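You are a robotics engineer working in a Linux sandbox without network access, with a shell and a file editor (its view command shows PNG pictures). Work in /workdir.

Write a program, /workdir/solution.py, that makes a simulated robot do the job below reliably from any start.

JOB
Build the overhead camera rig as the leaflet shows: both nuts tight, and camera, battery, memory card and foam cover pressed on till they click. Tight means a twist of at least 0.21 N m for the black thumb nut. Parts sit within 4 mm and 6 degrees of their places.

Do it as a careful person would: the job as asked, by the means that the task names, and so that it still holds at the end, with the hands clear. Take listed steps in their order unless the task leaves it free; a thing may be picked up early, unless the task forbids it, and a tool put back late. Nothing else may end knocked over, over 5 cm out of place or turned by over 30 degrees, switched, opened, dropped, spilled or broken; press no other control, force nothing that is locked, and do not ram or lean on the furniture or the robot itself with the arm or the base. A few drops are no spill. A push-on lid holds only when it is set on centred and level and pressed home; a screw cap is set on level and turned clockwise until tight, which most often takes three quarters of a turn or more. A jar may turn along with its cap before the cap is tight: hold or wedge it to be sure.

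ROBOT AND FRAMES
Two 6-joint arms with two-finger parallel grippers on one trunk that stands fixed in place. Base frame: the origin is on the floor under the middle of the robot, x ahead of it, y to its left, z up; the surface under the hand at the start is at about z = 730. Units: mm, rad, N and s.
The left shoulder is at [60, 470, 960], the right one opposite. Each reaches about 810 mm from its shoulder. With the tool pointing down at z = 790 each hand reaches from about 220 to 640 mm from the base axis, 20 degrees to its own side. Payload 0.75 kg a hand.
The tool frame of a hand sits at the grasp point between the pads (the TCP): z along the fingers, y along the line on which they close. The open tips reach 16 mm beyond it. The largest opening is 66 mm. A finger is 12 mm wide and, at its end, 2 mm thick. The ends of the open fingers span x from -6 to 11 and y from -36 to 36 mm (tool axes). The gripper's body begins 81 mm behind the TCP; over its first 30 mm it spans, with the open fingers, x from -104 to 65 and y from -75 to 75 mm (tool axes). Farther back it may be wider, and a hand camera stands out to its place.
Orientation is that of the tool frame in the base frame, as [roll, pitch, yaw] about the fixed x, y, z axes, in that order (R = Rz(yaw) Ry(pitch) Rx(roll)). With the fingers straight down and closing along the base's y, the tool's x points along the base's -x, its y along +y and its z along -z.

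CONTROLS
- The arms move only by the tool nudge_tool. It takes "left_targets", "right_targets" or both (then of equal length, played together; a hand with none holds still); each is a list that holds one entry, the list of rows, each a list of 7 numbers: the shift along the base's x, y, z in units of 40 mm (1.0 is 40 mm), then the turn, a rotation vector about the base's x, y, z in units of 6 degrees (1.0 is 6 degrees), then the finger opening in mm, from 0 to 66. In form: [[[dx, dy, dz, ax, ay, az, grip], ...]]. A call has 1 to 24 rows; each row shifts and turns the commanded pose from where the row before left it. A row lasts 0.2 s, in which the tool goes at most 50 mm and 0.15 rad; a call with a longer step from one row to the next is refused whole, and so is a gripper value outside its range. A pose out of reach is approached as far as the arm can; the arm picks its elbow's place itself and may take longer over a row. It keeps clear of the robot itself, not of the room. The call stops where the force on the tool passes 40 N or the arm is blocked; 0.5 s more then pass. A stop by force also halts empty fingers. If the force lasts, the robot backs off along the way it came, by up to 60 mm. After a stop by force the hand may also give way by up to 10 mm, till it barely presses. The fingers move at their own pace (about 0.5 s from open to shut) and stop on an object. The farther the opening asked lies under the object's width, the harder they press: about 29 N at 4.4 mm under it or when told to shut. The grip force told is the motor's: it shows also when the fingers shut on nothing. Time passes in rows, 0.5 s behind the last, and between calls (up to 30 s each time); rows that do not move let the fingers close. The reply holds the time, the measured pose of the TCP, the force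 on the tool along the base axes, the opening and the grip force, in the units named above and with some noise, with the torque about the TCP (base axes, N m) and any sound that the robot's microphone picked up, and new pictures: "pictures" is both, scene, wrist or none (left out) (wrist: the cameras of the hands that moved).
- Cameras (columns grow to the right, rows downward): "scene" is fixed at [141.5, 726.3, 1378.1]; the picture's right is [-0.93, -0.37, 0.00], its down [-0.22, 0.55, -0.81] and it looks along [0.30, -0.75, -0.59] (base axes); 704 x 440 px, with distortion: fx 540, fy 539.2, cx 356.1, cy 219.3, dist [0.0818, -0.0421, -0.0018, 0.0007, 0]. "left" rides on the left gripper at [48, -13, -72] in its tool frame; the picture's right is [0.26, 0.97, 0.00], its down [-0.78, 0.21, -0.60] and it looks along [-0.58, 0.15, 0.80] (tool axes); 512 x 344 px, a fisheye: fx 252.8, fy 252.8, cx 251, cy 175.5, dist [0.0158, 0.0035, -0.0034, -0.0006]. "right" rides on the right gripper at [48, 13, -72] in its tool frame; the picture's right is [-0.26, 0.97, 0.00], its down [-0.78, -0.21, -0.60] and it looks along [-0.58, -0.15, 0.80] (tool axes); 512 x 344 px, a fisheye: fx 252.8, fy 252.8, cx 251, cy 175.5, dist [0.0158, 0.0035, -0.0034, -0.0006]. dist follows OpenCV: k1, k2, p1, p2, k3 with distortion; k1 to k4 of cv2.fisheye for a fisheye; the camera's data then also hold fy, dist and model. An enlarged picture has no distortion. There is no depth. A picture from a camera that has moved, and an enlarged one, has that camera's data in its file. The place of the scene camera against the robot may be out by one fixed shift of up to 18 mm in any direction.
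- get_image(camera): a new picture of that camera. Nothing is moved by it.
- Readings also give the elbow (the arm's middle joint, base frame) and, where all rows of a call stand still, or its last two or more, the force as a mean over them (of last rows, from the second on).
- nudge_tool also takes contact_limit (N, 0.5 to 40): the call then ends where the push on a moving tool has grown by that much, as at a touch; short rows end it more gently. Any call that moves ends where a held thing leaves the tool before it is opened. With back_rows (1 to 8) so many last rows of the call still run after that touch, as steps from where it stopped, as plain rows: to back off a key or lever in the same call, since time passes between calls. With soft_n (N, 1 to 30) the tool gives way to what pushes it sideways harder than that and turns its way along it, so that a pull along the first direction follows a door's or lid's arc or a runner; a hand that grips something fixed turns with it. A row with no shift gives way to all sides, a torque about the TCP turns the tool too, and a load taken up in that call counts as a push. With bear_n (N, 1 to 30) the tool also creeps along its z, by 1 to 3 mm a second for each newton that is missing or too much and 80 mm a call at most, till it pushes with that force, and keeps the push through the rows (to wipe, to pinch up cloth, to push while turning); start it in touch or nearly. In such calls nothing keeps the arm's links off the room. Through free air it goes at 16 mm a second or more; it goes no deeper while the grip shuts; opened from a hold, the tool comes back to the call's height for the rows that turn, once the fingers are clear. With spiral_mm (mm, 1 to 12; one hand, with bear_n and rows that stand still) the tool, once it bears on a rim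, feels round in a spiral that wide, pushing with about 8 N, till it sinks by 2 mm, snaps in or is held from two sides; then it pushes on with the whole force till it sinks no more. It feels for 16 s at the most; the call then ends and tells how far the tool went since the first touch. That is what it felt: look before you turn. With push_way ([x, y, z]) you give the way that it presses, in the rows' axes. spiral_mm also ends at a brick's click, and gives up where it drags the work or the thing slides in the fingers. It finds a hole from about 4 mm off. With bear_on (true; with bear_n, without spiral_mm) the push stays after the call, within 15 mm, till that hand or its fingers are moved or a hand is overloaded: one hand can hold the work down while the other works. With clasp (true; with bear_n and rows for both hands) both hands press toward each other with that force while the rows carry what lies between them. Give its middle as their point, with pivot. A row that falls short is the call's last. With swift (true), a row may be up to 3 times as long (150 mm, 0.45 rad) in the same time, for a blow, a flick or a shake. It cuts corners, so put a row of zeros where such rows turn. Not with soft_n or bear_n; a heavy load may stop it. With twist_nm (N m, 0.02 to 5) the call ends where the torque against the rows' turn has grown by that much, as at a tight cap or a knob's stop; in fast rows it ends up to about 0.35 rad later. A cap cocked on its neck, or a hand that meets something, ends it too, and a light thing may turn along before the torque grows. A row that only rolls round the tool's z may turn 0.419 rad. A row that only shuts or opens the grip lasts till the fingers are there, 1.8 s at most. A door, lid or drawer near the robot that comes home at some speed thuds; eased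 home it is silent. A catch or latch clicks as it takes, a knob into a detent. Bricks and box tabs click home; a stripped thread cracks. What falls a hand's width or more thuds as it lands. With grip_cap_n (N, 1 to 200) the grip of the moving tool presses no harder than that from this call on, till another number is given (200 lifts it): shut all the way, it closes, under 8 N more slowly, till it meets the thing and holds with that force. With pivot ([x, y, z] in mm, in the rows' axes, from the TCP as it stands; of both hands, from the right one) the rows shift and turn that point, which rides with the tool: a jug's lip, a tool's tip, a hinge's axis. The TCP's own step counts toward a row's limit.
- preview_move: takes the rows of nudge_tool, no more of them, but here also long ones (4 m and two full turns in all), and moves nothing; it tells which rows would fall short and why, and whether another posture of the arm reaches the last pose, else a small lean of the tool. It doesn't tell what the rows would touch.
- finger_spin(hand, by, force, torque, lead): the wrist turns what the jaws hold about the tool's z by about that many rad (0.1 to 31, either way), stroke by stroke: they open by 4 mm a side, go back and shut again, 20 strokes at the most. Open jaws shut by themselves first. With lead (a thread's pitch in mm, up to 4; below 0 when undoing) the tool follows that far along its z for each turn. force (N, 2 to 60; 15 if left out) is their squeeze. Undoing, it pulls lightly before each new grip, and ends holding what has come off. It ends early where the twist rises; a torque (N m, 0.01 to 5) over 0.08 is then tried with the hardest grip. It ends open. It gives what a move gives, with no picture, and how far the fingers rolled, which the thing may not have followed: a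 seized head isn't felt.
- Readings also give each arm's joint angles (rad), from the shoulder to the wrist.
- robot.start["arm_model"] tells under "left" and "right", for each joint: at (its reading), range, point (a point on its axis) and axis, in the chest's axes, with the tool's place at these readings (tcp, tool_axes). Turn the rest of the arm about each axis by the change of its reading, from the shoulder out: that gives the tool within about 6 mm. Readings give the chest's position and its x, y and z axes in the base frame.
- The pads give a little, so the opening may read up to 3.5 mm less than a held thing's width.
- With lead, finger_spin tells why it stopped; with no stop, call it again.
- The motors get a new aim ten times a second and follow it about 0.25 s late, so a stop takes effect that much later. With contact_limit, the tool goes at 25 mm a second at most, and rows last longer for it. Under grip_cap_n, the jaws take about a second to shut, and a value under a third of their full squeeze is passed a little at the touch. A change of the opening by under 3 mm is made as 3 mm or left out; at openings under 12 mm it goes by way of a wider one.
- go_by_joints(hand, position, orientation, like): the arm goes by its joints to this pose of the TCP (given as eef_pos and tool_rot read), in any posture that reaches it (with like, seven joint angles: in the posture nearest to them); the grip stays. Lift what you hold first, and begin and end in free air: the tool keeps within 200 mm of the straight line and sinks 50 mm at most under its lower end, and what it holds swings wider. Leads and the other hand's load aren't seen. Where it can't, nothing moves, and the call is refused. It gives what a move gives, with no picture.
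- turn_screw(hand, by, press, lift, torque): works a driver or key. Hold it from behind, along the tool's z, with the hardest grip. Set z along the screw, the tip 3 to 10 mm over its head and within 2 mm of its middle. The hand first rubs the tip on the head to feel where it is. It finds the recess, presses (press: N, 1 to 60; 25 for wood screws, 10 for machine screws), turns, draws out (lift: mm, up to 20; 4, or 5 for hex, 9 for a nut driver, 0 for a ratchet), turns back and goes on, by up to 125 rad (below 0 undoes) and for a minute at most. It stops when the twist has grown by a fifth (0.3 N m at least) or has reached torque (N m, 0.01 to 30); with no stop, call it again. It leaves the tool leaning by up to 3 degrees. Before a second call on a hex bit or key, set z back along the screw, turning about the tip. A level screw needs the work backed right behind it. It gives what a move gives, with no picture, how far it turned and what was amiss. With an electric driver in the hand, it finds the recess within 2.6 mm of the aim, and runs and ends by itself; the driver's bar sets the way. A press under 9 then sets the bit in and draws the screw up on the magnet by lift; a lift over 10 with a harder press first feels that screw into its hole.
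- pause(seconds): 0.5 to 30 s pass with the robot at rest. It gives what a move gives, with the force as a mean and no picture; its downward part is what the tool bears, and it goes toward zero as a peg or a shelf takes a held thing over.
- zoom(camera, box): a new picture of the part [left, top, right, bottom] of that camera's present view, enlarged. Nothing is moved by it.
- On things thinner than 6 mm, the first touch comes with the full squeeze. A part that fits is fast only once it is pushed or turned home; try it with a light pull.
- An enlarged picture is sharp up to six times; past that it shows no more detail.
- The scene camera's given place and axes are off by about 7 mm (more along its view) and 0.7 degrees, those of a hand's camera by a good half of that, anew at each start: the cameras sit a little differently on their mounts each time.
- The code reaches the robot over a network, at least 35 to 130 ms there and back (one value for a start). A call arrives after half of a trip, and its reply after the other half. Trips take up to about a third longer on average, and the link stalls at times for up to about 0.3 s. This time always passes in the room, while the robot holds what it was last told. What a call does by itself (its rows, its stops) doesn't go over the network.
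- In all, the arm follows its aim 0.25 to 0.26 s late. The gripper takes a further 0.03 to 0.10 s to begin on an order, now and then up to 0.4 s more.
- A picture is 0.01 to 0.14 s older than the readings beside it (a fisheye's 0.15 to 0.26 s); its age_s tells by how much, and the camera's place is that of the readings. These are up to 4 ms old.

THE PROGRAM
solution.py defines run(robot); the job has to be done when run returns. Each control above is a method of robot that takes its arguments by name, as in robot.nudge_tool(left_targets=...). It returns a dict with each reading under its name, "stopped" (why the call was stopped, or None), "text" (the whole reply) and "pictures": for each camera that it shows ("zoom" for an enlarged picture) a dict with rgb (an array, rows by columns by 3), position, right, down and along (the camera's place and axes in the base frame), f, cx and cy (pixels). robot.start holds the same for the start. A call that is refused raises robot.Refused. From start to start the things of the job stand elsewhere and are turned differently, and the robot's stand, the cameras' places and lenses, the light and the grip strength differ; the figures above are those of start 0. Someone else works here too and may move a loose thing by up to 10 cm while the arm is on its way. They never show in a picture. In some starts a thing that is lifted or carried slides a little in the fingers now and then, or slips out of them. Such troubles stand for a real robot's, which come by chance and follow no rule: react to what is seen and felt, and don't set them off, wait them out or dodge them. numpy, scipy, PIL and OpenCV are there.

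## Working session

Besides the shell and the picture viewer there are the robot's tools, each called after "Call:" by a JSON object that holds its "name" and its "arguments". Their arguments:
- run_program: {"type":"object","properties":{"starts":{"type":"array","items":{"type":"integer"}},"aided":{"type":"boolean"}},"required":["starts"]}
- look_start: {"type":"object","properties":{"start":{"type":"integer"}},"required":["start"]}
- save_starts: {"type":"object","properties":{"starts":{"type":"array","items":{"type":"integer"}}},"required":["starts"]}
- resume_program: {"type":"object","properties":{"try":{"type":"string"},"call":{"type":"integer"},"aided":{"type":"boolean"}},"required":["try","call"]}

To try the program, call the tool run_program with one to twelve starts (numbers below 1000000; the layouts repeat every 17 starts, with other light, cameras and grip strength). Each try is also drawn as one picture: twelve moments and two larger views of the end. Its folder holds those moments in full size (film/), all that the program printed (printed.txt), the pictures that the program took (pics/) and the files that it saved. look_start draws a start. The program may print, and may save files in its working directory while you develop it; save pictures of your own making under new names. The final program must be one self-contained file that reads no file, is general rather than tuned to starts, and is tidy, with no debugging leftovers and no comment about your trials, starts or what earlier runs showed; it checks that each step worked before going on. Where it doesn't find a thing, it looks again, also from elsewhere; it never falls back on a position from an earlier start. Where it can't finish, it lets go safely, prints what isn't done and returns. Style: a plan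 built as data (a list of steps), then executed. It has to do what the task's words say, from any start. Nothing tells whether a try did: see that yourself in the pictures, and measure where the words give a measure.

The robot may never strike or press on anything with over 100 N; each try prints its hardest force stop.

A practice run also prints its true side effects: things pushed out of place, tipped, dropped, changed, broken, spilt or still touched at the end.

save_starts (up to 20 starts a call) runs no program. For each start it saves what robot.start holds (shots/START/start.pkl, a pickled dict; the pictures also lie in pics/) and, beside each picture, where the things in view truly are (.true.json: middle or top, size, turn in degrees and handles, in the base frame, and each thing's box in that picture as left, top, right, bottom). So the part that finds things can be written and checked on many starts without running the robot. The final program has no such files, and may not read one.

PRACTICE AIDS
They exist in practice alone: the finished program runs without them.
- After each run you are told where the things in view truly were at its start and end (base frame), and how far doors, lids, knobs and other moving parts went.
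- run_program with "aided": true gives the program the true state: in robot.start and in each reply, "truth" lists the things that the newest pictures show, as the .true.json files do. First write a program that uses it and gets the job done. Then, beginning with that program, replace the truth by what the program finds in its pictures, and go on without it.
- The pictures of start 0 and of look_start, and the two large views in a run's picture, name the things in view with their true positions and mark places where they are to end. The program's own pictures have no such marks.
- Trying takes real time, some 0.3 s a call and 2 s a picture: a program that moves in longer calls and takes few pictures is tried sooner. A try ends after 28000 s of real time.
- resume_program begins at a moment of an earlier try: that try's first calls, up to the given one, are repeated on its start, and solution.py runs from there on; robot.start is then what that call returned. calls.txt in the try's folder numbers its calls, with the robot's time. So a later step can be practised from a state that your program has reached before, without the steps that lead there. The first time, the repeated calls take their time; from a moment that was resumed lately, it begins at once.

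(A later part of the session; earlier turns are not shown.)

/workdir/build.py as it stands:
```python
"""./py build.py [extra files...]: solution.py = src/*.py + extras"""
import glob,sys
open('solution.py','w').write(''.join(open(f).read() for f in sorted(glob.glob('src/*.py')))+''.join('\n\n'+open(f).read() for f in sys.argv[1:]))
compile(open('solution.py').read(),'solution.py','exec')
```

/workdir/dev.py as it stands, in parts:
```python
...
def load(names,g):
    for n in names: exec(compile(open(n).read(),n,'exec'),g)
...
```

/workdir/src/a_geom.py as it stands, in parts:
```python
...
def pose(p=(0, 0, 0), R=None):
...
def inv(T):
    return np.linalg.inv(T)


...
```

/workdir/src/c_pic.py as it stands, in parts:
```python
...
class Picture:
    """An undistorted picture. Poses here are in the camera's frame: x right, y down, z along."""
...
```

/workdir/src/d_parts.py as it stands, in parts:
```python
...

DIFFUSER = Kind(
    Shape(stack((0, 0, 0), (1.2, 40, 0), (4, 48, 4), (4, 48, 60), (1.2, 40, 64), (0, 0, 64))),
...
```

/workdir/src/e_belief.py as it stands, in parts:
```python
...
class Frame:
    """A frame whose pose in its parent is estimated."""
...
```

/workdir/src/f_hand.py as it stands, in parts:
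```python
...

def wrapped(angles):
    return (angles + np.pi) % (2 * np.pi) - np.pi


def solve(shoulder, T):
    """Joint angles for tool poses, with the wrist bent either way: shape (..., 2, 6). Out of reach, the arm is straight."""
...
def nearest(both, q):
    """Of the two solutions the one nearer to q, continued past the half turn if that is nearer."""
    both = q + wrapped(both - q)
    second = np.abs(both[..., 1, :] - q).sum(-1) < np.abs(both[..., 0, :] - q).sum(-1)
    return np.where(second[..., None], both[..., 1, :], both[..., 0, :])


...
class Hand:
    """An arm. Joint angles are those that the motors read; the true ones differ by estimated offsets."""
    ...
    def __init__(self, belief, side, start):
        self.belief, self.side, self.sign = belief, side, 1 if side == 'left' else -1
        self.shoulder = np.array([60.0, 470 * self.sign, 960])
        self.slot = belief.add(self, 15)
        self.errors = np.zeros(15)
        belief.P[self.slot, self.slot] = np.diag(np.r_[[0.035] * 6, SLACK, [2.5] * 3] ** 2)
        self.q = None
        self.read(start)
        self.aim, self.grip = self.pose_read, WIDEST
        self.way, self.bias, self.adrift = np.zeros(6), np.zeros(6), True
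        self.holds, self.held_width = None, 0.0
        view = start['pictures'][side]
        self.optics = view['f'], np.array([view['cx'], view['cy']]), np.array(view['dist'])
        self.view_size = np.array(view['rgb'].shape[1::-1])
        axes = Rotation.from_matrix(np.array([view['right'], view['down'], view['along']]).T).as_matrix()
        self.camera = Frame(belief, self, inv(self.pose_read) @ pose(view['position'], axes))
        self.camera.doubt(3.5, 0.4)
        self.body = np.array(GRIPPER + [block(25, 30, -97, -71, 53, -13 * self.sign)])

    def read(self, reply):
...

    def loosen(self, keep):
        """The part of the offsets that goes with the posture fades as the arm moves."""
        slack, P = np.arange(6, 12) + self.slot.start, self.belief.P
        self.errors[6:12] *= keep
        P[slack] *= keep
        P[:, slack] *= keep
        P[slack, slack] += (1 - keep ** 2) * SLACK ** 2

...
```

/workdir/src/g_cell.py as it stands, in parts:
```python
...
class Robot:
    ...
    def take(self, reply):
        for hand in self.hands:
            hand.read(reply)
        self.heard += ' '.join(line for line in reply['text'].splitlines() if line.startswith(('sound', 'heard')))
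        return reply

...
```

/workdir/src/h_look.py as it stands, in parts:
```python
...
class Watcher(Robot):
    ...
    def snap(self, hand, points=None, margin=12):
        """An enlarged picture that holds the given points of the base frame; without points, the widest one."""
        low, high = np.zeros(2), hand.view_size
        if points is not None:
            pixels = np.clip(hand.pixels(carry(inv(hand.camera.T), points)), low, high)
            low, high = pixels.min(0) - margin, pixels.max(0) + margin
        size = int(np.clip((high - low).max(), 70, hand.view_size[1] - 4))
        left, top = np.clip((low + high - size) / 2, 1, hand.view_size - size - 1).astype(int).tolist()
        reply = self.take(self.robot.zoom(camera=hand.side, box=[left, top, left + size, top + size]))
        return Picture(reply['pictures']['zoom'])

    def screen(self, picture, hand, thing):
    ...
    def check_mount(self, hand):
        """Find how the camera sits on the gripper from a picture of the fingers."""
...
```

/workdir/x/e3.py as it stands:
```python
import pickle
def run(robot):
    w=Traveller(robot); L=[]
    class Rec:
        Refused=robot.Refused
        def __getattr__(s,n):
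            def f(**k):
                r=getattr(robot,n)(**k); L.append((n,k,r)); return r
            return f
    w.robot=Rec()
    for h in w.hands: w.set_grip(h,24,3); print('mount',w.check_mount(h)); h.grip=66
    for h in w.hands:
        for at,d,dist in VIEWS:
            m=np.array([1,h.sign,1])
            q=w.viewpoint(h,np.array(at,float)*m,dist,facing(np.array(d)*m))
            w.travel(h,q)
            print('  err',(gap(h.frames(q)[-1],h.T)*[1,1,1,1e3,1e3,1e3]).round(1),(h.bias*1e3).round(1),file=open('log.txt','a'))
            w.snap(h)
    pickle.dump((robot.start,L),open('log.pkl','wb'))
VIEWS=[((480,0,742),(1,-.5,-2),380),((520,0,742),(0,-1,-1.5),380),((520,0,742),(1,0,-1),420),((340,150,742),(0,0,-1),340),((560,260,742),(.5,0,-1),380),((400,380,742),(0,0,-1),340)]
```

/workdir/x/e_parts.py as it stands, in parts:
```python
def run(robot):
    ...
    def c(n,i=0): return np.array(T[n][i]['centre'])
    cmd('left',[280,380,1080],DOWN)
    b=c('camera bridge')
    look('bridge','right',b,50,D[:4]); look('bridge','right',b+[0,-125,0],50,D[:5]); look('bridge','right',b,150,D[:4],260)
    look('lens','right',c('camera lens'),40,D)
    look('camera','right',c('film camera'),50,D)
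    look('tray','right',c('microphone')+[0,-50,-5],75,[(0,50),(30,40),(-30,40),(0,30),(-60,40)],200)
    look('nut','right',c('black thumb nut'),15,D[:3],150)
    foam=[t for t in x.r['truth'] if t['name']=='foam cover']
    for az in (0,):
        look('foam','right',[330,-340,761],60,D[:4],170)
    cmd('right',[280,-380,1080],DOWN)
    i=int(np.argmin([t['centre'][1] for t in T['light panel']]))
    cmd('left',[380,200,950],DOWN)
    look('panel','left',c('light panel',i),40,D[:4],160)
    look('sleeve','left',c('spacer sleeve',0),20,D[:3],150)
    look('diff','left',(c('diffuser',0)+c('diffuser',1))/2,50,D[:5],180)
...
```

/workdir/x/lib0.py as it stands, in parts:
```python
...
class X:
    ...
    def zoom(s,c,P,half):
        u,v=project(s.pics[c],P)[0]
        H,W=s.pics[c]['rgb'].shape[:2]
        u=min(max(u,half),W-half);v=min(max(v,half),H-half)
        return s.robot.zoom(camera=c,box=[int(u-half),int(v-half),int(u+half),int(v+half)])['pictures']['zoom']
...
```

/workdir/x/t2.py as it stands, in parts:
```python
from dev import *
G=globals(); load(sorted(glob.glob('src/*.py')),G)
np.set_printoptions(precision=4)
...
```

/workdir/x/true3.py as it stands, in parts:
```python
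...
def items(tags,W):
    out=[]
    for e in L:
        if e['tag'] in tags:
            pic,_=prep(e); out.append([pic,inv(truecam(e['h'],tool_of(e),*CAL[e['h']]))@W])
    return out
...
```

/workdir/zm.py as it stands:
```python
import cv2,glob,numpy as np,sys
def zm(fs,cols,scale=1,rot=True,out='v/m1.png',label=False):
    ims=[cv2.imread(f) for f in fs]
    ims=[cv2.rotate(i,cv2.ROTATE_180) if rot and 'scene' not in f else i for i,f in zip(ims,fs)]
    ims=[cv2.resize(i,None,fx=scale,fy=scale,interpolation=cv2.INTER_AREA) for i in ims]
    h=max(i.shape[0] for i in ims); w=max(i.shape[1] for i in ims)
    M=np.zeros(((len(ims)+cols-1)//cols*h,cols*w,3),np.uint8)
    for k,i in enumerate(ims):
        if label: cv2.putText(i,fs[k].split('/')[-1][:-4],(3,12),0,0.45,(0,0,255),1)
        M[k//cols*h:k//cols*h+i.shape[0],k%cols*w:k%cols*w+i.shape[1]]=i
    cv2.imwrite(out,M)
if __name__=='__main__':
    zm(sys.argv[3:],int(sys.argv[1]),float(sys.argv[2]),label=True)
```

```bash
cd /workdir && ./py - <<'E'
import re
s=open('src/f_hand.py').read()
s=s.replace("""        axes = Rotation.from_matrix(np.array([view['right'], view['down'], view['along']]).T).as_matrix()
        self.camera = Frame(belief, self, inv(self.pose_read) @ pose(view['position'], axes))
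""","""        self.mount = inv(self.pose_read) @ camera_pose(view)
        self.camera = Frame(belief, self, self.mount)
""")
s=s.replace("""    def loosen(self, keep):""","""    def read_view(self, view):
        \"\"\"A picture's data tell where the arm has settled.\"\"\"
        self.pose_read = camera_pose(view) @ inv(self.mount)
        q = nearest(solve(self.shoulder, self.pose_read), self.q)
        self.q = q if np.abs(q - self.q).max() < 0.03 else self.q

    def loosen(self, keep):""")
s=s.replace("""def wrapped(angles):""","""def camera_pose(view):
    return pose(view['position'], Rotation.from_matrix(np.array([view['right'], view['down'], view['along']]).T).as_matrix())


def wrapped(angles):""")
open('src/f_hand.py','w').write(s)
s=open('src/h_look.py').read()
s=s.replace("""        reply = self.take(self.robot.zoom(camera=hand.side, box=[left, top, left + size, top + size]))
        return Picture(reply['pictures']['zoom'])
""","""        view = self.robot.zoom(camera=hand.side, box=[left, top, left + size, top + size])['pictures']['zoom']
        hand.read_view(view)
        return Picture(view)
""")
open('src/h_look.py','w').write(s)
E
./py build.py x/e3.py; cat py
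```

```text
#!/bin/bash
cd /workdir; PYTHONPATH=$PYTHONPATH:/workdir OPENBLAS_NUM_THREADS=1 exec python3 "$@"
```

Call:
{"name": "run_program", "arguments": {"starts": [2]}}

```text
start 2: the program ran to its end; ended at 44 s after 32 calls; force stops 0; side effects: none; picture: runs/015_start2/film.png
truly, at the start (base frame, mm): rig foot middle [610.0, -53.0, 769.0], turned -89.0 degrees; rig post middle [674.0, 278.0, 854.0], turned -89.0 degrees; spacer sleeve middle [384.0, 225.0, 760.0], turned -48.0 degrees; light panel middle [580.0, 191.0, 767.0], turned -179.0 degrees; diffuser middle [449.0, 295.0, 778.0], turned -89.0 degrees; rig post middle [675.0, 198.0, 854.0], turned -89.0 degrees; spacer sleeve middle [391.0, 26.0, 760.0], turned 0.0 degrees; light panel middle [549.0, 295.0, 767.0], turned -159.0 degrees; diffuser middle [449.0, 245.0, 778.0], turned -89.0 degrees; camera bridge middle [460.0, -56.0, 769.0], turned -89.0 degrees; camera lens middle [584.0, -276.0, 773.0], turned 84.0 degrees; microphone middle [684.0, -292.0, 784.0], turned -89.0 degrees; black thumb nut middle [493.0, -280.0, 750.0], turned -89.0 degrees; black thumb nut middle [418.0, -297.0, 750.0], turned 170.0 degrees; film camera middle [540.0, -425.0, 763.0], turned -108.0 degrees; camera battery middle [685.0, -392.0, 771.0], turned -89.0 degrees
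truly, at the end (base frame, mm): rig foot middle [610.0, -53.0, 769.0], turned -89.0 degrees; rig post middle [674.0, 278.0, 854.0], turned -89.0 degrees; spacer sleeve middle [384.0, 225.0, 760.0], turned -48.0 degrees; light panel middle [580.0, 191.0, 767.0], turned -179.0 degrees; diffuser middle [449.0, 295.0, 778.0], turned -89.0 degrees; rig post middle [675.0, 198.0, 854.0], turned -89.0 degrees; spacer sleeve middle [391.0, 26.0, 760.0], turned 0.0 degrees; light panel middle [549.0, 295.0, 767.0], turned -159.0 degrees; diffuser middle [449.0, 245.0, 778.0], turned -89.0 degrees; camera bridge middle [460.0, -56.0, 769.0], turned -89.0 degrees; camera lens middle [584.0, -276.0, 773.0], turned 84.0 degrees; microphone middle [684.0, -292.0, 784.0], turned -89.0 degrees; black thumb nut middle [493.0, -280.0, 750.0], turned -89.0 degrees; black thumb nut middle [418.0, -297.0, 750.0], turned 170.0 degrees; film camera middle [540.0, -425.0, 763.0], turned -108.0 degrees; camera battery middle [685.0, -392.0, 771.0], turned -89.0 degrees
mount True
mount True
```

```bash
cd /workdir && cat runs/015_start2/log.txt && ./py zm.py 4 0.75 $(ls runs/015_start2/pics/*zoom*.png | tail -12) && ls runs/015_start2/pics | head -40
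```

```text
  err [ 1.9  0.5 -0.2 -3.4 -6.4  2.6] [-1.1  0.7 -1.4 -0.5  3.2 -1.5]
  err [ 1.6  0.4  2.  -2.9 -3.   5.3] [-2.  -0.5  2.7 -0.9  1.8 -0.5]
  err [-2.8 -1.6 -2.5  5.4  7.7 -3.6] [ 0.3 -2.1  2.5 -0.7  0.2  0.9]
  err [-0.6 -0.6 -0.1  4.   2.6  2.5] [ 1.4 -2.1  2.7 -1.5 -0.   3.8]
  err [-0.   0.6  0.3 -0.7 -4.9 -4.2] [ 0.9 -1.1  1.6 -1.4  0.8  0.8]
  err [-1.7 -0.2  1.   2.5  3.1  1. ] [ 1.2  0.8  0.7 -2.3 -0.5  2.6]
  err [ 1.7 -1.6 -0.4 -1.3 -0.5 -3.3] [ 1.8 -0.1 -0.2  0.4 -0.1  0.6]
  err [-0.7  2.1  1.4  5.5 -1.7  0.9] [ 0.6 -0.3  1.6 -0.3  0.  -0.6]
  err [ 0.   0.  -1.  -3.  -1.6  3.7] [ 0.3 -0.9  1.5  0.5  0.   0.7]
  err [ 0.6 -0.9 -1.1 -1.9  0.3  1.1] [ 1.  -1.6  1.3  1.3 -0.3  2. ]
  err [-0.9 -0.9  0.2  2.4 -1.  -0.2] [ 2.   0.3 -1.8  0.3  0.8  3.6]
  err [ 0.   0.7  0.1 -2.8  3.1 -0.1] [ 0.7  0.1 -1.   1.2  0.3  1.5]
000_left.json
000_left.png
000_right.json
000_right.png
000_scene.json
000_scene.png
002_zoom.json
002_zoom.png
004_zoom.json
004_zoom.png
008_zoom.json
008_zoom.png
011_zoom.json
011_zoom.png
015_zoom.json
015_zoom.png
017_zoom.json
017_zoom.png
019_zoom.json
019_zoom.png
022_zoom.json
022_zoom.png
025_zoom.json
025_zoom.png
028_zoom.json
028_zoom.png
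032_zoom.json
032_zoom.png
034_zoom.json
034_zoom.png
037_zoom.json
037_zoom.png
039_zoom.json
039_zoom.png
```

View /workdir/v/m1.png

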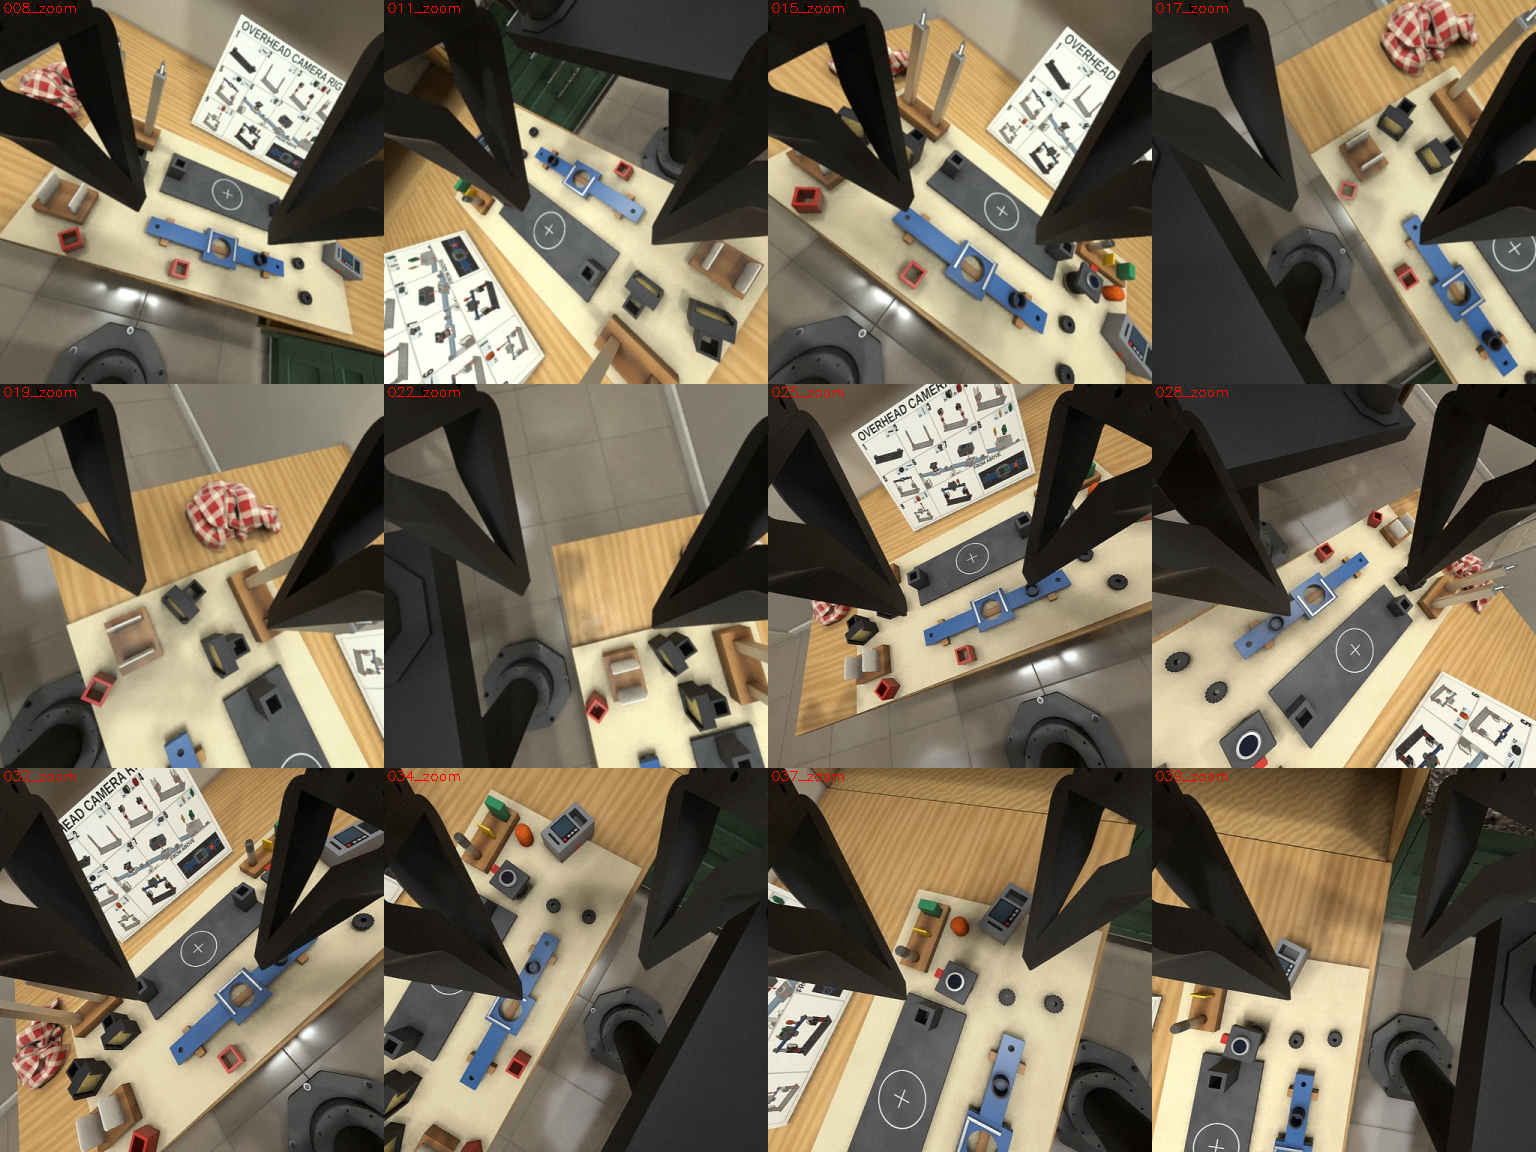

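Call:
{"name": "run_program", "arguments": {"starts": [4,6,11,13,15,16,0]}}

```text
start 4: the program ran to its end; ended at 44 s after 32 calls; force stops 0; side effects: none; picture: runs/016_start4/film.png
truly, at the start (base frame, mm): rig foot middle [568.0, -20.0, 769.0], turned -90.0 degrees; rig post middle [638.0, 310.0, 854.0], turned -90.0 degrees; spacer sleeve middle [330.0, 258.0, 760.0], turned -61.0 degrees; light panel middle [517.0, 223.0, 767.0], turned 64.0 degrees; diffuser middle [413.0, 331.0, 778.0], turned -90.0 degrees; rig post middle [638.0, 230.0, 854.0], turned -90.0 degrees; spacer sleeve middle [347.0, 192.0, 760.0], turned -135.0 degrees; light panel middle [542.0, 315.0, 767.0], turned -180.0 degrees; diffuser middle [413.0, 281.0, 778.0], turned -90.0 degrees; camera bridge middle [418.0, -20.0, 769.0], turned -90.0 degrees; camera lens middle [519.0, -246.0, 773.0], turned 2.0 degrees; microphone middle [638.0, -260.0, 784.0], turned -90.0 degrees; black thumb nut middle [367.0, -291.0, 750.0], turned 165.0 degrees; black thumb nut middle [441.0, -396.0, 750.0], turned 151.0 degrees; film camera middle [543.0, -430.0, 760.0], turned 113.0 degrees; camera battery middle [638.0, -360.0, 771.0], turned -90.0 degrees
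truly, at the end (base frame, mm): rig foot middle [568.0, -20.0, 769.0], turned -90.0 degrees; rig post middle [638.0, 310.0, 854.0], turned -90.0 degrees; spacer sleeve middle [330.0, 258.0, 760.0], turned -61.0 degrees; light panel middle [517.0, 223.0, 767.0], turned 64.0 degrees; diffuser middle [413.0, 331.0, 778.0], turned -90.0 degrees; rig post middle [638.0, 230.0, 854.0], turned -90.0 degrees; spacer sleeve middle [347.0, 192.0, 760.0], turned -135.0 degrees; light panel middle [542.0, 315.0, 767.0], turned -180.0 degrees; diffuser middle [413.0, 281.0, 778.0], turned -90.0 degrees; camera bridge middle [418.0, -20.0, 769.0], turned -90.0 degrees; camera lens middle [519.0, -246.0, 773.0], turned 2.0 degrees; microphone middle [638.0, -260.0, 784.0], turned -90.0 degrees; black thumb nut middle [367.0, -291.0, 750.0], turned 165.0 degrees; black thumb nut middle [441.0, -396.0, 750.0], turned 151.0 degrees; film camera middle [543.0, -430.0, 760.0], turned 113.0 degrees; camera battery middle [638.0, -360.0, 771.0], turned -90.0 degrees
mount True
mount True

start 6: the program ran to its end; ended at 44 s after 32 calls; force stops 0; side effects: none; picture: runs/016_start6/film.png
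truly, at the start (base frame, mm): rig foot middle [518.0, -20.0, 769.0], turned -90.0 degrees; rig post middle [588.0, 310.0, 854.0], turned -90.0 degrees; spacer sleeve middle [318.0, 392.0, 754.0], turned -133.0 degrees; light panel middle [502.0, 205.0, 767.0], turned -173.0 degrees; diffuser middle [363.0, 331.0, 778.0], turned -90.0 degrees; rig post middle [588.0, 230.0, 854.0], turned -90.0 degrees; spacer sleeve middle [294.0, -23.0, 760.0], turned -150.0 degrees; light panel middle [423.0, 404.0, 761.0], turned -90.0 degrees; diffuser middle [363.0, 281.0, 778.0], turned -90.0 degrees; camera bridge middle [368.0, -20.0, 769.0], turned -90.0 degrees; camera lens middle [491.0, -255.0, 773.0], turned -94.0 degrees; microphone middle [588.0, -260.0, 784.0], turned -90.0 degrees; black thumb nut middle [289.0, -271.0, 750.0], turned -12.0 degrees; black thumb nut middle [399.0, -258.0, 750.0], turned 170.0 degrees; film camera middle [473.0, -355.0, 763.0], turned 0.0 degrees; camera battery middle [588.0, -360.0, 771.0], turned -90.0 degrees
truly, at the end (base frame, mm): rig foot middle [518.0, -20.0, 769.0], turned -90.0 degrees; rig post middle [588.0, 310.0, 854.0], turned -90.0 degrees; spacer sleeve middle [318.0, 392.0, 754.0], turned -133.0 degrees; light panel middle [502.0, 205.0, 767.0], turned -173.0 degrees; diffuser middle [363.0, 331.0, 778.0], turned -90.0 degrees; rig post middle [588.0, 230.0, 854.0], turned -90.0 degrees; spacer sleeve middle [294.0, -23.0, 760.0], turned -150.0 degrees; light panel middle [423.0, 404.0, 761.0], turned -90.0 degrees; diffuser middle [363.0, 281.0, 778.0], turned -90.0 degrees; camera bridge middle [368.0, -20.0, 769.0], turned -90.0 degrees; camera lens middle [491.0, -255.0, 773.0], turned -94.0 degrees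; microphone middle [588.0, -260.0, 784.0], turned -90.0 degrees; black thumb nut middle [289.0, -271.0, 750.0], turned -12.0 degrees; black thumb nut middle [399.0, -258.0, 750.0], turned 170.0 degrees; film camera middle [473.0, -355.0, 763.0], turned 0.0 degrees; camera battery middle [588.0, -360.0, 771.0], turned -90.0 degrees
mount True
mount True

start 11: the program ran to its end; ended at 44 s after 32 calls; force stops 0; side effects: none; picture: runs/016_start11/film.png
truly, at the start (base frame, mm): rig foot middle [568.0, -12.0, 769.0], turned -90.0 degrees; rig post middle [636.0, 319.0, 854.0], turned -90.0 degrees; spacer sleeve middle [398.0, 225.0, 760.0], turned 119.0 degrees; light panel middle [541.0, 233.0, 767.0], turned -180.0 degrees; diffuser middle [411.0, 338.0, 778.0], turned -90.0 degrees; rig post middle [637.0, 239.0, 854.0], turned -90.0 degrees; spacer sleeve middle [347.0, -1.0, 760.0], turned -119.0 degrees; light panel middle [511.0, 396.0, 763.0], turned 154.0 degrees; diffuser middle [411.0, 288.0, 778.0], turned -90.0 degrees; camera bridge middle [418.0, -12.0, 769.0], turned -90.0 degrees; camera lens middle [501.0, -258.0, 773.0], turned -12.0 degrees; microphone middle [639.0, -251.0, 784.0], turned -90.0 degrees; black thumb nut middle [342.0, -160.0, 750.0], turned -172.0 degrees; black thumb nut middle [370.0, -275.0, 750.0], turned 27.0 degrees; film camera middle [444.0, -423.0, 760.0], turned 91.0 degrees; camera battery middle [639.0, -351.0, 771.0], turned -90.0 degrees
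truly, at the end (base frame, mm): rig foot middle [568.0, -12.0, 769.0], turned -90.0 degrees; rig post middle [636.0, 319.0, 854.0], turned -90.0 degrees; spacer sleeve middle [398.0, 225.0, 760.0], turned 119.0 degrees; light panel middle [541.0, 233.0, 767.0], turned -180.0 degrees; diffuser middle [411.0, 338.0, 778.0], turned -90.0 degrees; rig post middle [637.0, 239.0, 854.0], turned -90.0 degrees; spacer sleeve middle [347.0, -1.0, 760.0], turned -119.0 degrees; light panel middle [511.0, 396.0, 763.0], turned 154.0 degrees; diffuser middle [411.0, 288.0, 778.0], turned -90.0 degrees; camera bridge middle [418.0, -12.0, 769.0], turned -90.0 degrees; camera lens middle [501.0, -258.0, 773.0], turned -12.0 degrees; microphone middle [639.0, -251.0, 784.0], turned -90.0 degrees; black thumb nut middle [342.0, -160.0, 750.0], turned -172.0 degrees; black thumb nut middle [370.0, -275.0, 750.0], turned 27.0 degrees; film camera middle [444.0, -423.0, 760.0], turned 91.0 degrees; camera battery middle [639.0, -351.0, 771.0], turned -90.0 degrees
mount True
mount True

start 13: the program ran to its end; ended at 46 s after 32 calls; force stops 0; side effects: none; picture: runs/016_start13/film.png
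truly, at the start (base frame, mm): rig foot middle [564.0, -63.0, 769.0], turned -97.0 degrees; rig post middle [577.0, 261.0, 854.0], turned -89.0 degrees; spacer sleeve middle [285.0, 305.0, 760.0], turned 99.0 degrees; light panel middle [482.0, 174.0, 767.0], turned -179.0 degrees; diffuser middle [351.0, 278.0, 778.0], turned -89.0 degrees; rig post middle [578.0, 181.0, 854.0], turned -89.0 degrees; spacer sleeve middle [328.0, 155.0, 760.0], turned -89.0 degrees; light panel middle [481.0, 264.0, 767.0], turned -179.0 degrees; diffuser middle [352.0, 228.0, 778.0], turned -89.0 degrees; camera bridge middle [361.0, -72.0, 769.0], turned -89.0 degrees; camera lens middle [509.0, -326.0, 773.0], turned 9.0 degrees; microphone middle [584.0, -309.0, 784.0], turned -89.0 degrees; black thumb nut middle [413.0, -292.0, 750.0], turned -175.0 degrees; black thumb nut middle [325.0, -343.0, 750.0], turned -26.0 degrees; film camera middle [496.0, -479.0, 760.0], turned -61.0 degrees; camera battery middle [585.0, -409.0, 771.0], turned -89.0 degrees
truly, at the end (base frame, mm): rig foot middle [564.0, -63.0, 769.0], turned -97.0 degrees; rig post middle [577.0, 261.0, 854.0], turned -89.0 degrees; spacer sleeve middle [285.0, 305.0, 760.0], turned 99.0 degrees; light panel middle [482.0, 174.0, 767.0], turned -179.0 degrees; diffuser middle [351.0, 278.0, 778.0], turned -89.0 degrees; rig post middle [578.0, 181.0, 854.0], turned -89.0 degrees; spacer sleeve middle [328.0, 155.0, 760.0], turned -89.0 degrees; light panel middle [481.0, 264.0, 767.0], turned -179.0 degrees; diffuser middle [352.0, 228.0, 778.0], turned -89.0 degrees; camera bridge middle [361.0, -72.0, 769.0], turned -89.0 degrees; camera lens middle [509.0, -326.0, 773.0], turned 9.0 degrees; microphone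 middle [584.0, -309.0, 784.0], turned -89.0 degrees; black thumb nut middle [413.0, -292.0, 750.0], turned -175.0 degrees; black thumb nut middle [325.0, -343.0, 750.0], turned -26.0 degrees; film camera middle [496.0, -479.0, 760.0], turned -61.0 degrees; camera battery middle [585.0, -409.0, 771.0], turned -89.0 degrees
mount True
mount True

start 15: the program ran to its end; ended at 44 s after 32 calls; force stops 0; side effects: none; picture: runs/016_start15/film.png
truly, at the start (base frame, mm): rig foot middle [576.0, -67.0, 769.0], turned -95.0 degrees; rig post middle [590.0, 275.0, 854.0], turned -90.0 degrees; spacer sleeve middle [297.0, -28.0, 760.0], turned -108.0 degrees; light panel middle [473.0, 208.0, 767.0], turned 102.0 degrees; diffuser middle [365.0, 297.0, 778.0], turned -90.0 degrees; rig post middle [589.0, 195.0, 854.0], turned -90.0 degrees; spacer sleeve middle [290.0, 86.0, 760.0], turned 15.0 degrees; light panel middle [455.0, 326.0, 767.0], turned 180.0 degrees; diffuser middle [365.0, 247.0, 778.0], turned -90.0 degrees; camera bridge middle [368.0, -54.0, 769.0], turned -90.0 degrees; camera lens middle [402.0, -321.0, 773.0], turned 180.0 degrees; microphone middle [587.0, -295.0, 784.0], turned -90.0 degrees; black thumb nut middle [295.0, -262.0, 750.0], turned 117.0 degrees; black thumb nut middle [297.0, -324.0, 750.0], turned -12.0 degrees; film camera middle [484.0, -427.0, 763.0], turned -54.0 degrees; camera battery middle [586.0, -395.0, 771.0], turned -90.0 degrees
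truly, at the end (base frame, mm): rig foot middle [576.0, -67.0, 769.0], turned -95.0 degrees; rig post middle [590.0, 275.0, 854.0], turned -90.0 degrees; spacer sleeve middle [297.0, -28.0, 760.0], turned -108.0 degrees; light panel middle [473.0, 208.0, 767.0], turned 102.0 degrees; diffuser middle [365.0, 297.0, 778.0], turned -90.0 degrees; rig post middle [589.0, 195.0, 854.0], turned -90.0 degrees; spacer sleeve middle [290.0, 86.0, 760.0], turned 15.0 degrees; light panel middle [455.0, 326.0, 767.0], turned 180.0 degrees; diffuser middle [365.0, 247.0, 778.0], turned -90.0 degrees; camera bridge middle [368.0, -54.0, 769.0], turned -90.0 degrees; camera lens middle [402.0, -321.0, 773.0], turned 180.0 degrees; microphone middle [587.0, -295.0, 784.0], turned -90.0 degrees; black thumb nut middle [295.0, -262.0, 750.0], turned 117.0 degrees; black thumb nut middle [297.0, -324.0, 750.0], turned -12.0 degrees; film camera middle [484.0, -427.0, 763.0], turned -54.0 degrees; camera battery middle [586.0, -395.0, 771.0], turned -90.0 degrees
mount True
mount True

start 16: the program ran to its end; ended at 49 s after 32 calls; force stops 0; side effects: none; picture: runs/016_start16/film.png
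truly, at the start (base frame, mm): rig foot middle [564.0, -24.0, 769.0], turned -89.0 degrees; rig post middle [628.0, 307.0, 854.0], turned -89.0 degrees; spacer sleeve middle [326.0, 320.0, 760.0], turned -164.0 degrees; light panel middle [534.0, 220.0, 767.0], turned -179.0 degrees; diffuser middle [403.0, 324.0, 778.0], turned -89.0 degrees; rig post middle [630.0, 227.0, 854.0], turned -89.0 degrees; spacer sleeve middle [336.0, 137.0, 760.0], turned 157.0 degrees; light panel middle [501.0, 377.0, 765.0], turned 143.0 degrees; diffuser middle [404.0, 274.0, 778.0], turned -89.0 degrees; camera bridge middle [414.0, -27.0, 769.0], turned -89.0 degrees; camera lens middle [533.0, -260.0, 773.0], turned -89.0 degrees; microphone middle [639.0, -263.0, 784.0], turned -89.0 degrees; black thumb nut middle [367.0, -457.0, 738.0], turned 13.0 degrees; black thumb nut middle [341.0, -191.0, 750.0], turned -115.0 degrees; film camera middle [526.0, -360.0, 763.0], turned 1.0 degrees; camera battery middle [641.0, -363.0, 771.0], turned -89.0 degrees
truly, at the end (base frame, mm): rig foot middle [564.0, -24.0, 769.0], turned -89.0 degrees; rig post middle [628.0, 307.0, 854.0], turned -89.0 degrees; spacer sleeve middle [326.0, 320.0, 760.0], turned -164.0 degrees; light panel middle [534.0, 220.0, 767.0], turned -179.0 degrees; diffuser middle [403.0, 324.0, 778.0], turned -89.0 degrees; rig post middle [630.0, 227.0, 854.0], turned -89.0 degrees; spacer sleeve middle [336.0, 137.0, 760.0], turned 157.0 degrees; light panel middle [501.0, 377.0, 765.0], turned 143.0 degrees; diffuser middle [404.0, 274.0, 778.0], turned -89.0 degrees; camera bridge middle [414.0, -27.0, 769.0], turned -89.0 degrees; camera lens middle [533.0, -260.0, 773.0], turned -89.0 degrees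; microphone middle [639.0, -263.0, 784.0], turned -89.0 degrees; black thumb nut middle [367.0, -457.0, 738.0], turned 13.0 degrees; black thumb nut middle [341.0, -191.0, 750.0], turned -115.0 degrees; film camera middle [526.0, -360.0, 763.0], turned 1.0 degrees; camera battery middle [641.0, -363.0, 771.0], turned -89.0 degrees
mount True
mount True

start 0: the program ran to its end; ended at 44 s after 32 calls; force stops 0; side effects: none; picture: runs/016_start0/film.png
truly, at the start (base frame, mm): rig foot middle [506.0, -33.0, 769.0], turned 89.0 degrees; rig post middle [574.0, 312.0, 854.0], turned -89.0 degrees; spacer sleeve middle [391.0, 206.0, 760.0], turned -89.0 degrees; light panel middle [458.0, 220.0, 767.0], turned -21.0 degrees; diffuser middle [348.0, 328.0, 778.0], turned -89.0 degrees; rig post middle [575.0, 232.0, 854.0], turned -89.0 degrees; spacer sleeve middle [275.0, 187.0, 760.0], turned 23.0 degrees; light panel middle [457.0, 325.0, 767.0], turned -101.0 degrees; diffuser middle [349.0, 278.0, 778.0], turned -89.0 degrees; camera bridge middle [361.0, -22.0, 769.0], turned -89.0 degrees; camera lens middle [480.0, -255.0, 773.0], turned -89.0 degrees; microphone middle [586.0, -258.0, 784.0], turned -89.0 degrees; black thumb nut middle [309.0, -400.0, 750.0], turned -77.0 degrees; film camera middle [436.0, -369.0, 763.0], turned -119.0 degrees; camera battery middle [588.0, -358.0, 771.0], turned -89.0 degrees; memory card middle [587.0, -308.0, 767.0], turned -89.0 degrees
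truly, at the end (base frame, mm): rig foot middle [506.0, -33.0, 769.0], turned 89.0 degrees; rig post middle [574.0, 312.0, 854.0], turned -89.0 degrees; spacer sleeve middle [391.0, 206.0, 760.0], turned -89.0 degrees; light panel middle [458.0, 220.0, 767.0], turned -21.0 degrees; diffuser middle [348.0, 328.0, 778.0], turned -89.0 degrees; rig post middle [575.0, 232.0, 854.0], turned -89.0 degrees; spacer sleeve middle [275.0, 187.0, 760.0], turned 23.0 degrees; light panel middle [457.0, 325.0, 767.0], turned -101.0 degrees; diffuser middle [349.0, 278.0, 778.0], turned -89.0 degrees; camera bridge middle [361.0, -22.0, 769.0], turned -89.0 degrees; camera lens middle [480.0, -255.0, 773.0], turned -89.0 degrees; microphone middle [586.0, -258.0, 784.0], turned -89.0 degrees; black thumb nut middle [309.0, -400.0, 750.0], turned -77.0 degrees; black thumb nut middle [533.0, -407.0, 750.0], turned 0.0 degrees; film camera middle [436.0, -369.0, 763.0], turned -119.0 degrees; memory card middle [587.0, -308.0, 767.0], turned -89.0 degrees
mount True
mount True
```

```bash
cd /workdir
fs=""; for s in 4 6 11 13 15 16 0; do p=($(ls runs/016_start$s/pics/*zoom*.png | tail -12)); fs="$fs ${p[4]} ${p[10]}"; done; ./py zm.py 5 0.62 $fs
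```

```text
(no output)
```

View /workdir/v/m1.png

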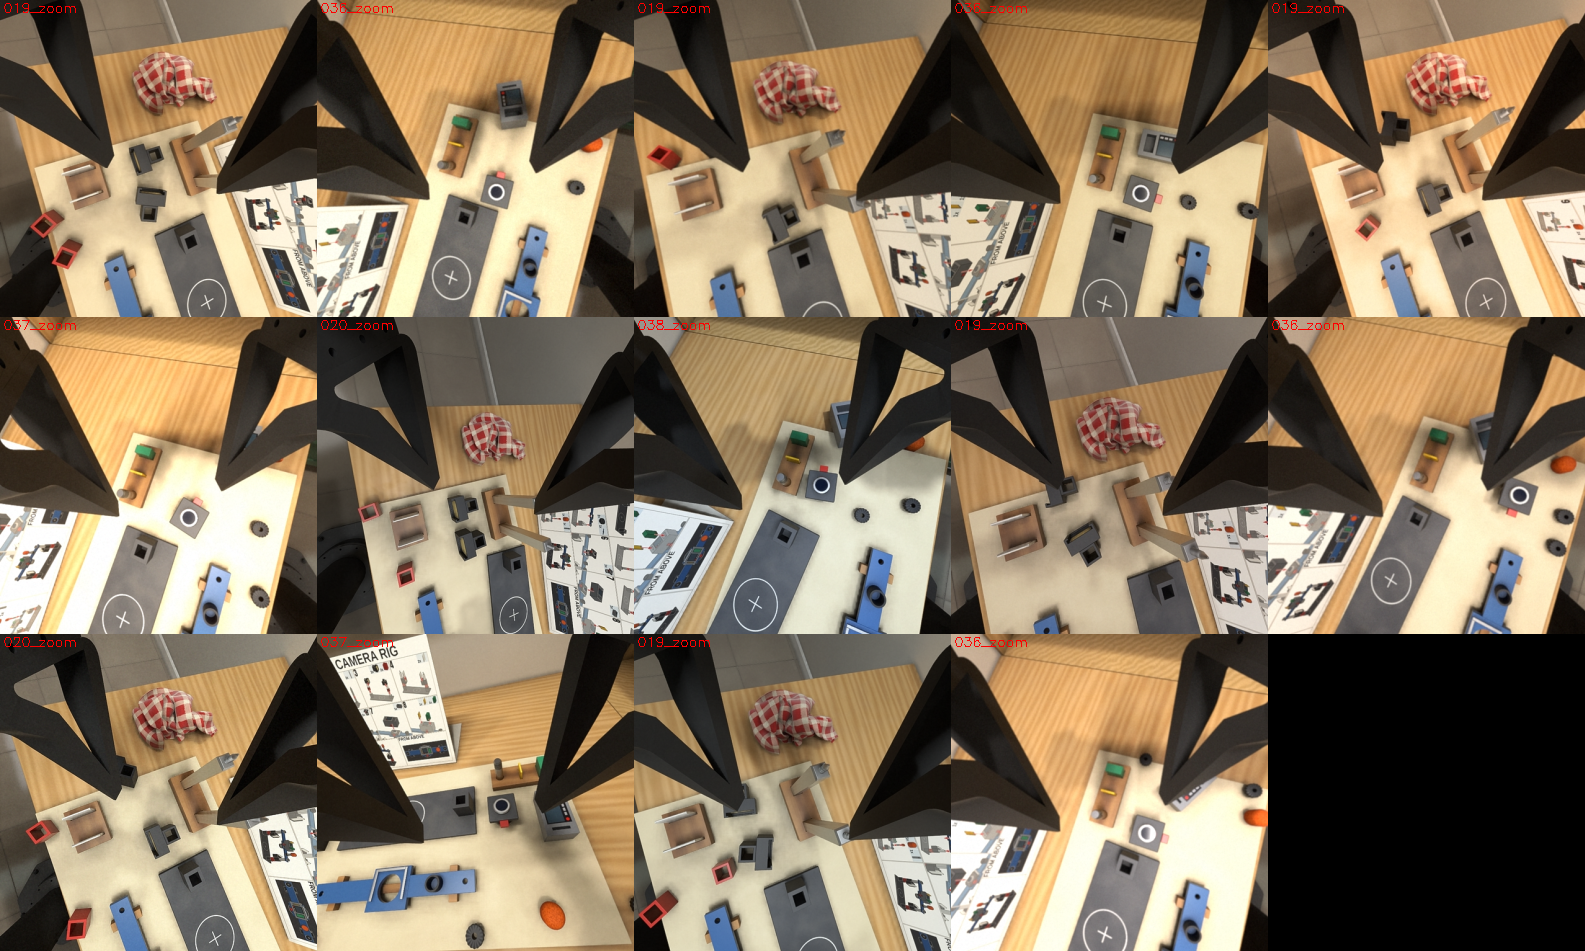

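```bash
cd /workdir && cat > x/rp.py <<'E'
from dev import *
G=globals(); load(sorted(glob.glob('src/*.py')),G)
RUNS={2:'runs/015_start2',**{s:'runs/016_start%d'%s for s in (4,6,11,13,15,16,0)}}
KINDS={'rig foot':'FOOT','rig post':'POST','spacer sleeve':'SLEEVE','light panel':'PANEL','diffuser':'DIFFUSER','camera bridge':'BRIDGE','camera lens':'LENS','microphone':'MIC','black thumb nut':'NUT','film camera':'CAMERA','camera battery':'BATTERY','memory card':'CARD','foam cover':'FOAM'}
def truth(s):
    out={}
    for f in glob.glob('shots/%d/pics/*.true.json'%s):
        d=json.load(open(f))
        for t in (d['things'] if isinstance(d,dict) else d):
            out[(t['name'],tuple(np.round(t.get('middle',t.get('top')))))]=t
    return list(out.values())
def replay(s,cls=None):
    start,L=pickle.load(open(RUNS[s]+'/log.pkl','rb'))
    class Rb:
        def zoom(self,**k): return self.next
    rb=Rb(); rb.start=start
    w=(cls or Traveller)(rb); n=0
    for name,k,r in L:
        if name!='zoom': w.take(r); continue
        h=w.left if k['camera']=='left' else w.right; rb.next=r; n+=1
        if n<=2: w.check_mount(h); continue
        yield w,h,w.snap(h)
E
cat > x/t3.py <<'E'
exec(open('x/rp.py').read())
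f=glob.glob('shots/2/pics/*.true.json'); print(f); print(open(f[0]).read()[:700])
for t in truth(2): print({k:v for k,v in t.items() if k!='box'})
E
./py x/t3.py 2>&1 | cut -c1-260 | head -60
```

```text
['shots/2/pics/000_scene.true.json', 'shots/2/pics/000_right.true.json', 'shots/2/pics/000_left.true.json']
{"time_s": 0.0, "things": [{"name": "rig foot", "centre": [610.0, -53.0, 769.0], "size": [344.0, 124.0, 55.0], "yaw": -89.0, "tilt": 0, "foot_top_z": [742.0, 797.0], "box": [241, 149, 343, 289]}, {"name": "rig post", "centre": [674.0, 278.0, 854.0], "size": [2
AttributeError: 'NoneType' object has no attribute 'rint'

The above exception was the direct cause of the following exception:

Traceback (most recent call last):
  File "/workdir/x/t3.py", line 3, in <module>
    for t in truth(2): print({k:v for k,v in t.items() if k!='box'})
             ~~~~~^^^
  File "<string>", line 10, in truth
TypeError: loop of ufunc does not support argument 0 of type NoneType which has no callable rint method
```

```bash
cd /workdir && sed -i "s/t.get('middle',t.get('top'))/t['centre']/" x/rp.py && cat > x/t3.py <<'E'
exec(open('x/rp.py').read())
for t in truth(2): print({k:v for k,v in t.items() if k!='box'})
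for s in range(17): print(s,sorted(set(KINDS)-set(t['name'] for t in truth(s))),len(truth(s)))
E
./py x/t3.py 2>&1 | cut -c1-200 | head -60
```

```text
{'name': 'rig foot', 'centre': [610.0, -53.0, 769.0], 'size': [344.0, 124.0, 55.0], 'yaw': -89.0, 'tilt': 0, 'foot_top_z': [742.0, 797.0]}
{'name': 'rig post', 'centre': [674.0, 278.0, 854.0], 'size': [20.0, 20.0, 214.0], 'yaw': -89.0, 'tilt': 0, 'foot_top_z': [747.0, 961.0]}
{'name': 'spacer sleeve', 'centre': [384.0, 225.0, 760.0], 'size': [30.0, 30.0, 36.0], 'yaw': -48.0, 'tilt': 0, 'foot_top_z': [742.0, 778.0]}
{'name': 'light panel', 'centre': [580.0, 191.0, 767.0], 'size': [62.0, 58.0, 50.0], 'yaw': -179.0, 'tilt': 0, 'foot_top_z': [742.0, 792.0]}
{'name': 'diffuser', 'centre': [449.0, 295.0, 778.0], 'size': [4.0, 48.0, 64.0], 'yaw': -89.0, 'tilt': 1, 'foot_top_z': [746.0, 810.0]}
{'name': 'rig post', 'centre': [675.0, 198.0, 854.0], 'size': [20.0, 20.0, 214.0], 'yaw': -89.0, 'tilt': 0, 'foot_top_z': [747.0, 961.0]}
{'name': 'spacer sleeve', 'centre': [391.0, 26.0, 760.0], 'size': [30.0, 30.0, 36.0], 'yaw': 0.0, 'tilt': 0, 'foot_top_z': [742.0, 778.0]}
{'name': 'light panel', 'centre': [549.0, 295.0, 767.0], 'size': [62.0, 58.0, 50.0], 'yaw': -159.0, 'tilt': 0, 'foot_top_z': [742.0, 792.0]}
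{'name': 'diffuser', 'centre': [449.0, 245.0, 778.0], 'size': [4.0, 48.0, 64.0], 'yaw': -89.0, 'tilt': 1, 'foot_top_z': [746.0, 810.0]}
{'name': 'camera bridge', 'centre': [460.0, -56.0, 769.0], 'size': [336.0, 72.0, 26.0], 'yaw': -89.0, 'tilt': 0, 'foot_top_z': [756.0, 782.0]}
{'name': 'camera lens', 'centre': [584.0, -276.0, 773.0], 'size': [56.0, 68.0, 62.0], 'yaw': 84.0, 'tilt': 0, 'foot_top_z': [742.0, 804.0]}
{'name': 'microphone', 'centre': [684.0, -292.0, 784.0], 'size': [18.0, 18.0, 76.0], 'yaw': -89.0, 'tilt': 0, 'foot_top_z': [746.0, 822.0]}
{'name': 'black thumb nut', 'centre': [493.0, -280.0, 750.0], 'size': [30.0, 30.0, 16.0], 'yaw': -89.0, 'tilt': 0, 'foot_top_z': [742.0, 758.0]}
{'name': 'black thumb nut', 'centre': [418.0, -297.0, 750.0], 'size': [30.0, 30.0, 16.0], 'yaw': 170.0, 'tilt': 0, 'foot_top_z': [742.0, 758.0]}
{'name': 'film camera', 'centre': [540.0, -425.0, 763.0], 'size': [96.0, 56.0, 42.0], 'yaw': -108.0, 'tilt': 0, 'foot_top_z': [742.0, 784.0]}
{'name': 'camera battery', 'centre': [685.0, -392.0, 771.0], 'size': [18.0, 36.0, 42.0], 'yaw': -89.0, 'tilt': 0, 'foot_top_z': [750.0, 792.0]}
0 ['foam cover'] 16
1 ['foam cover', 'memory card'] 16
2 ['foam cover', 'memory card'] 16
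3 ['foam cover', 'memory card'] 16
4 ['foam cover', 'memory card'] 16
5 ['foam cover', 'memory card'] 16
6 ['foam cover', 'memory card'] 16
7 ['foam cover', 'memory card'] 16
8 ['foam cover', 'memory card'] 16
9 ['foam cover', 'memory card'] 16
10 ['foam cover', 'memory card'] 16
11 ['foam cover', 'memory card'] 16
12 ['foam cover', 'memory card'] 16
13 ['foam cover', 'memory card'] 16
14 ['foam cover', 'memory card'] 16
15 ['foam cover', 'memory card'] 16
16 ['foam cover', 'memory card'] 16
```

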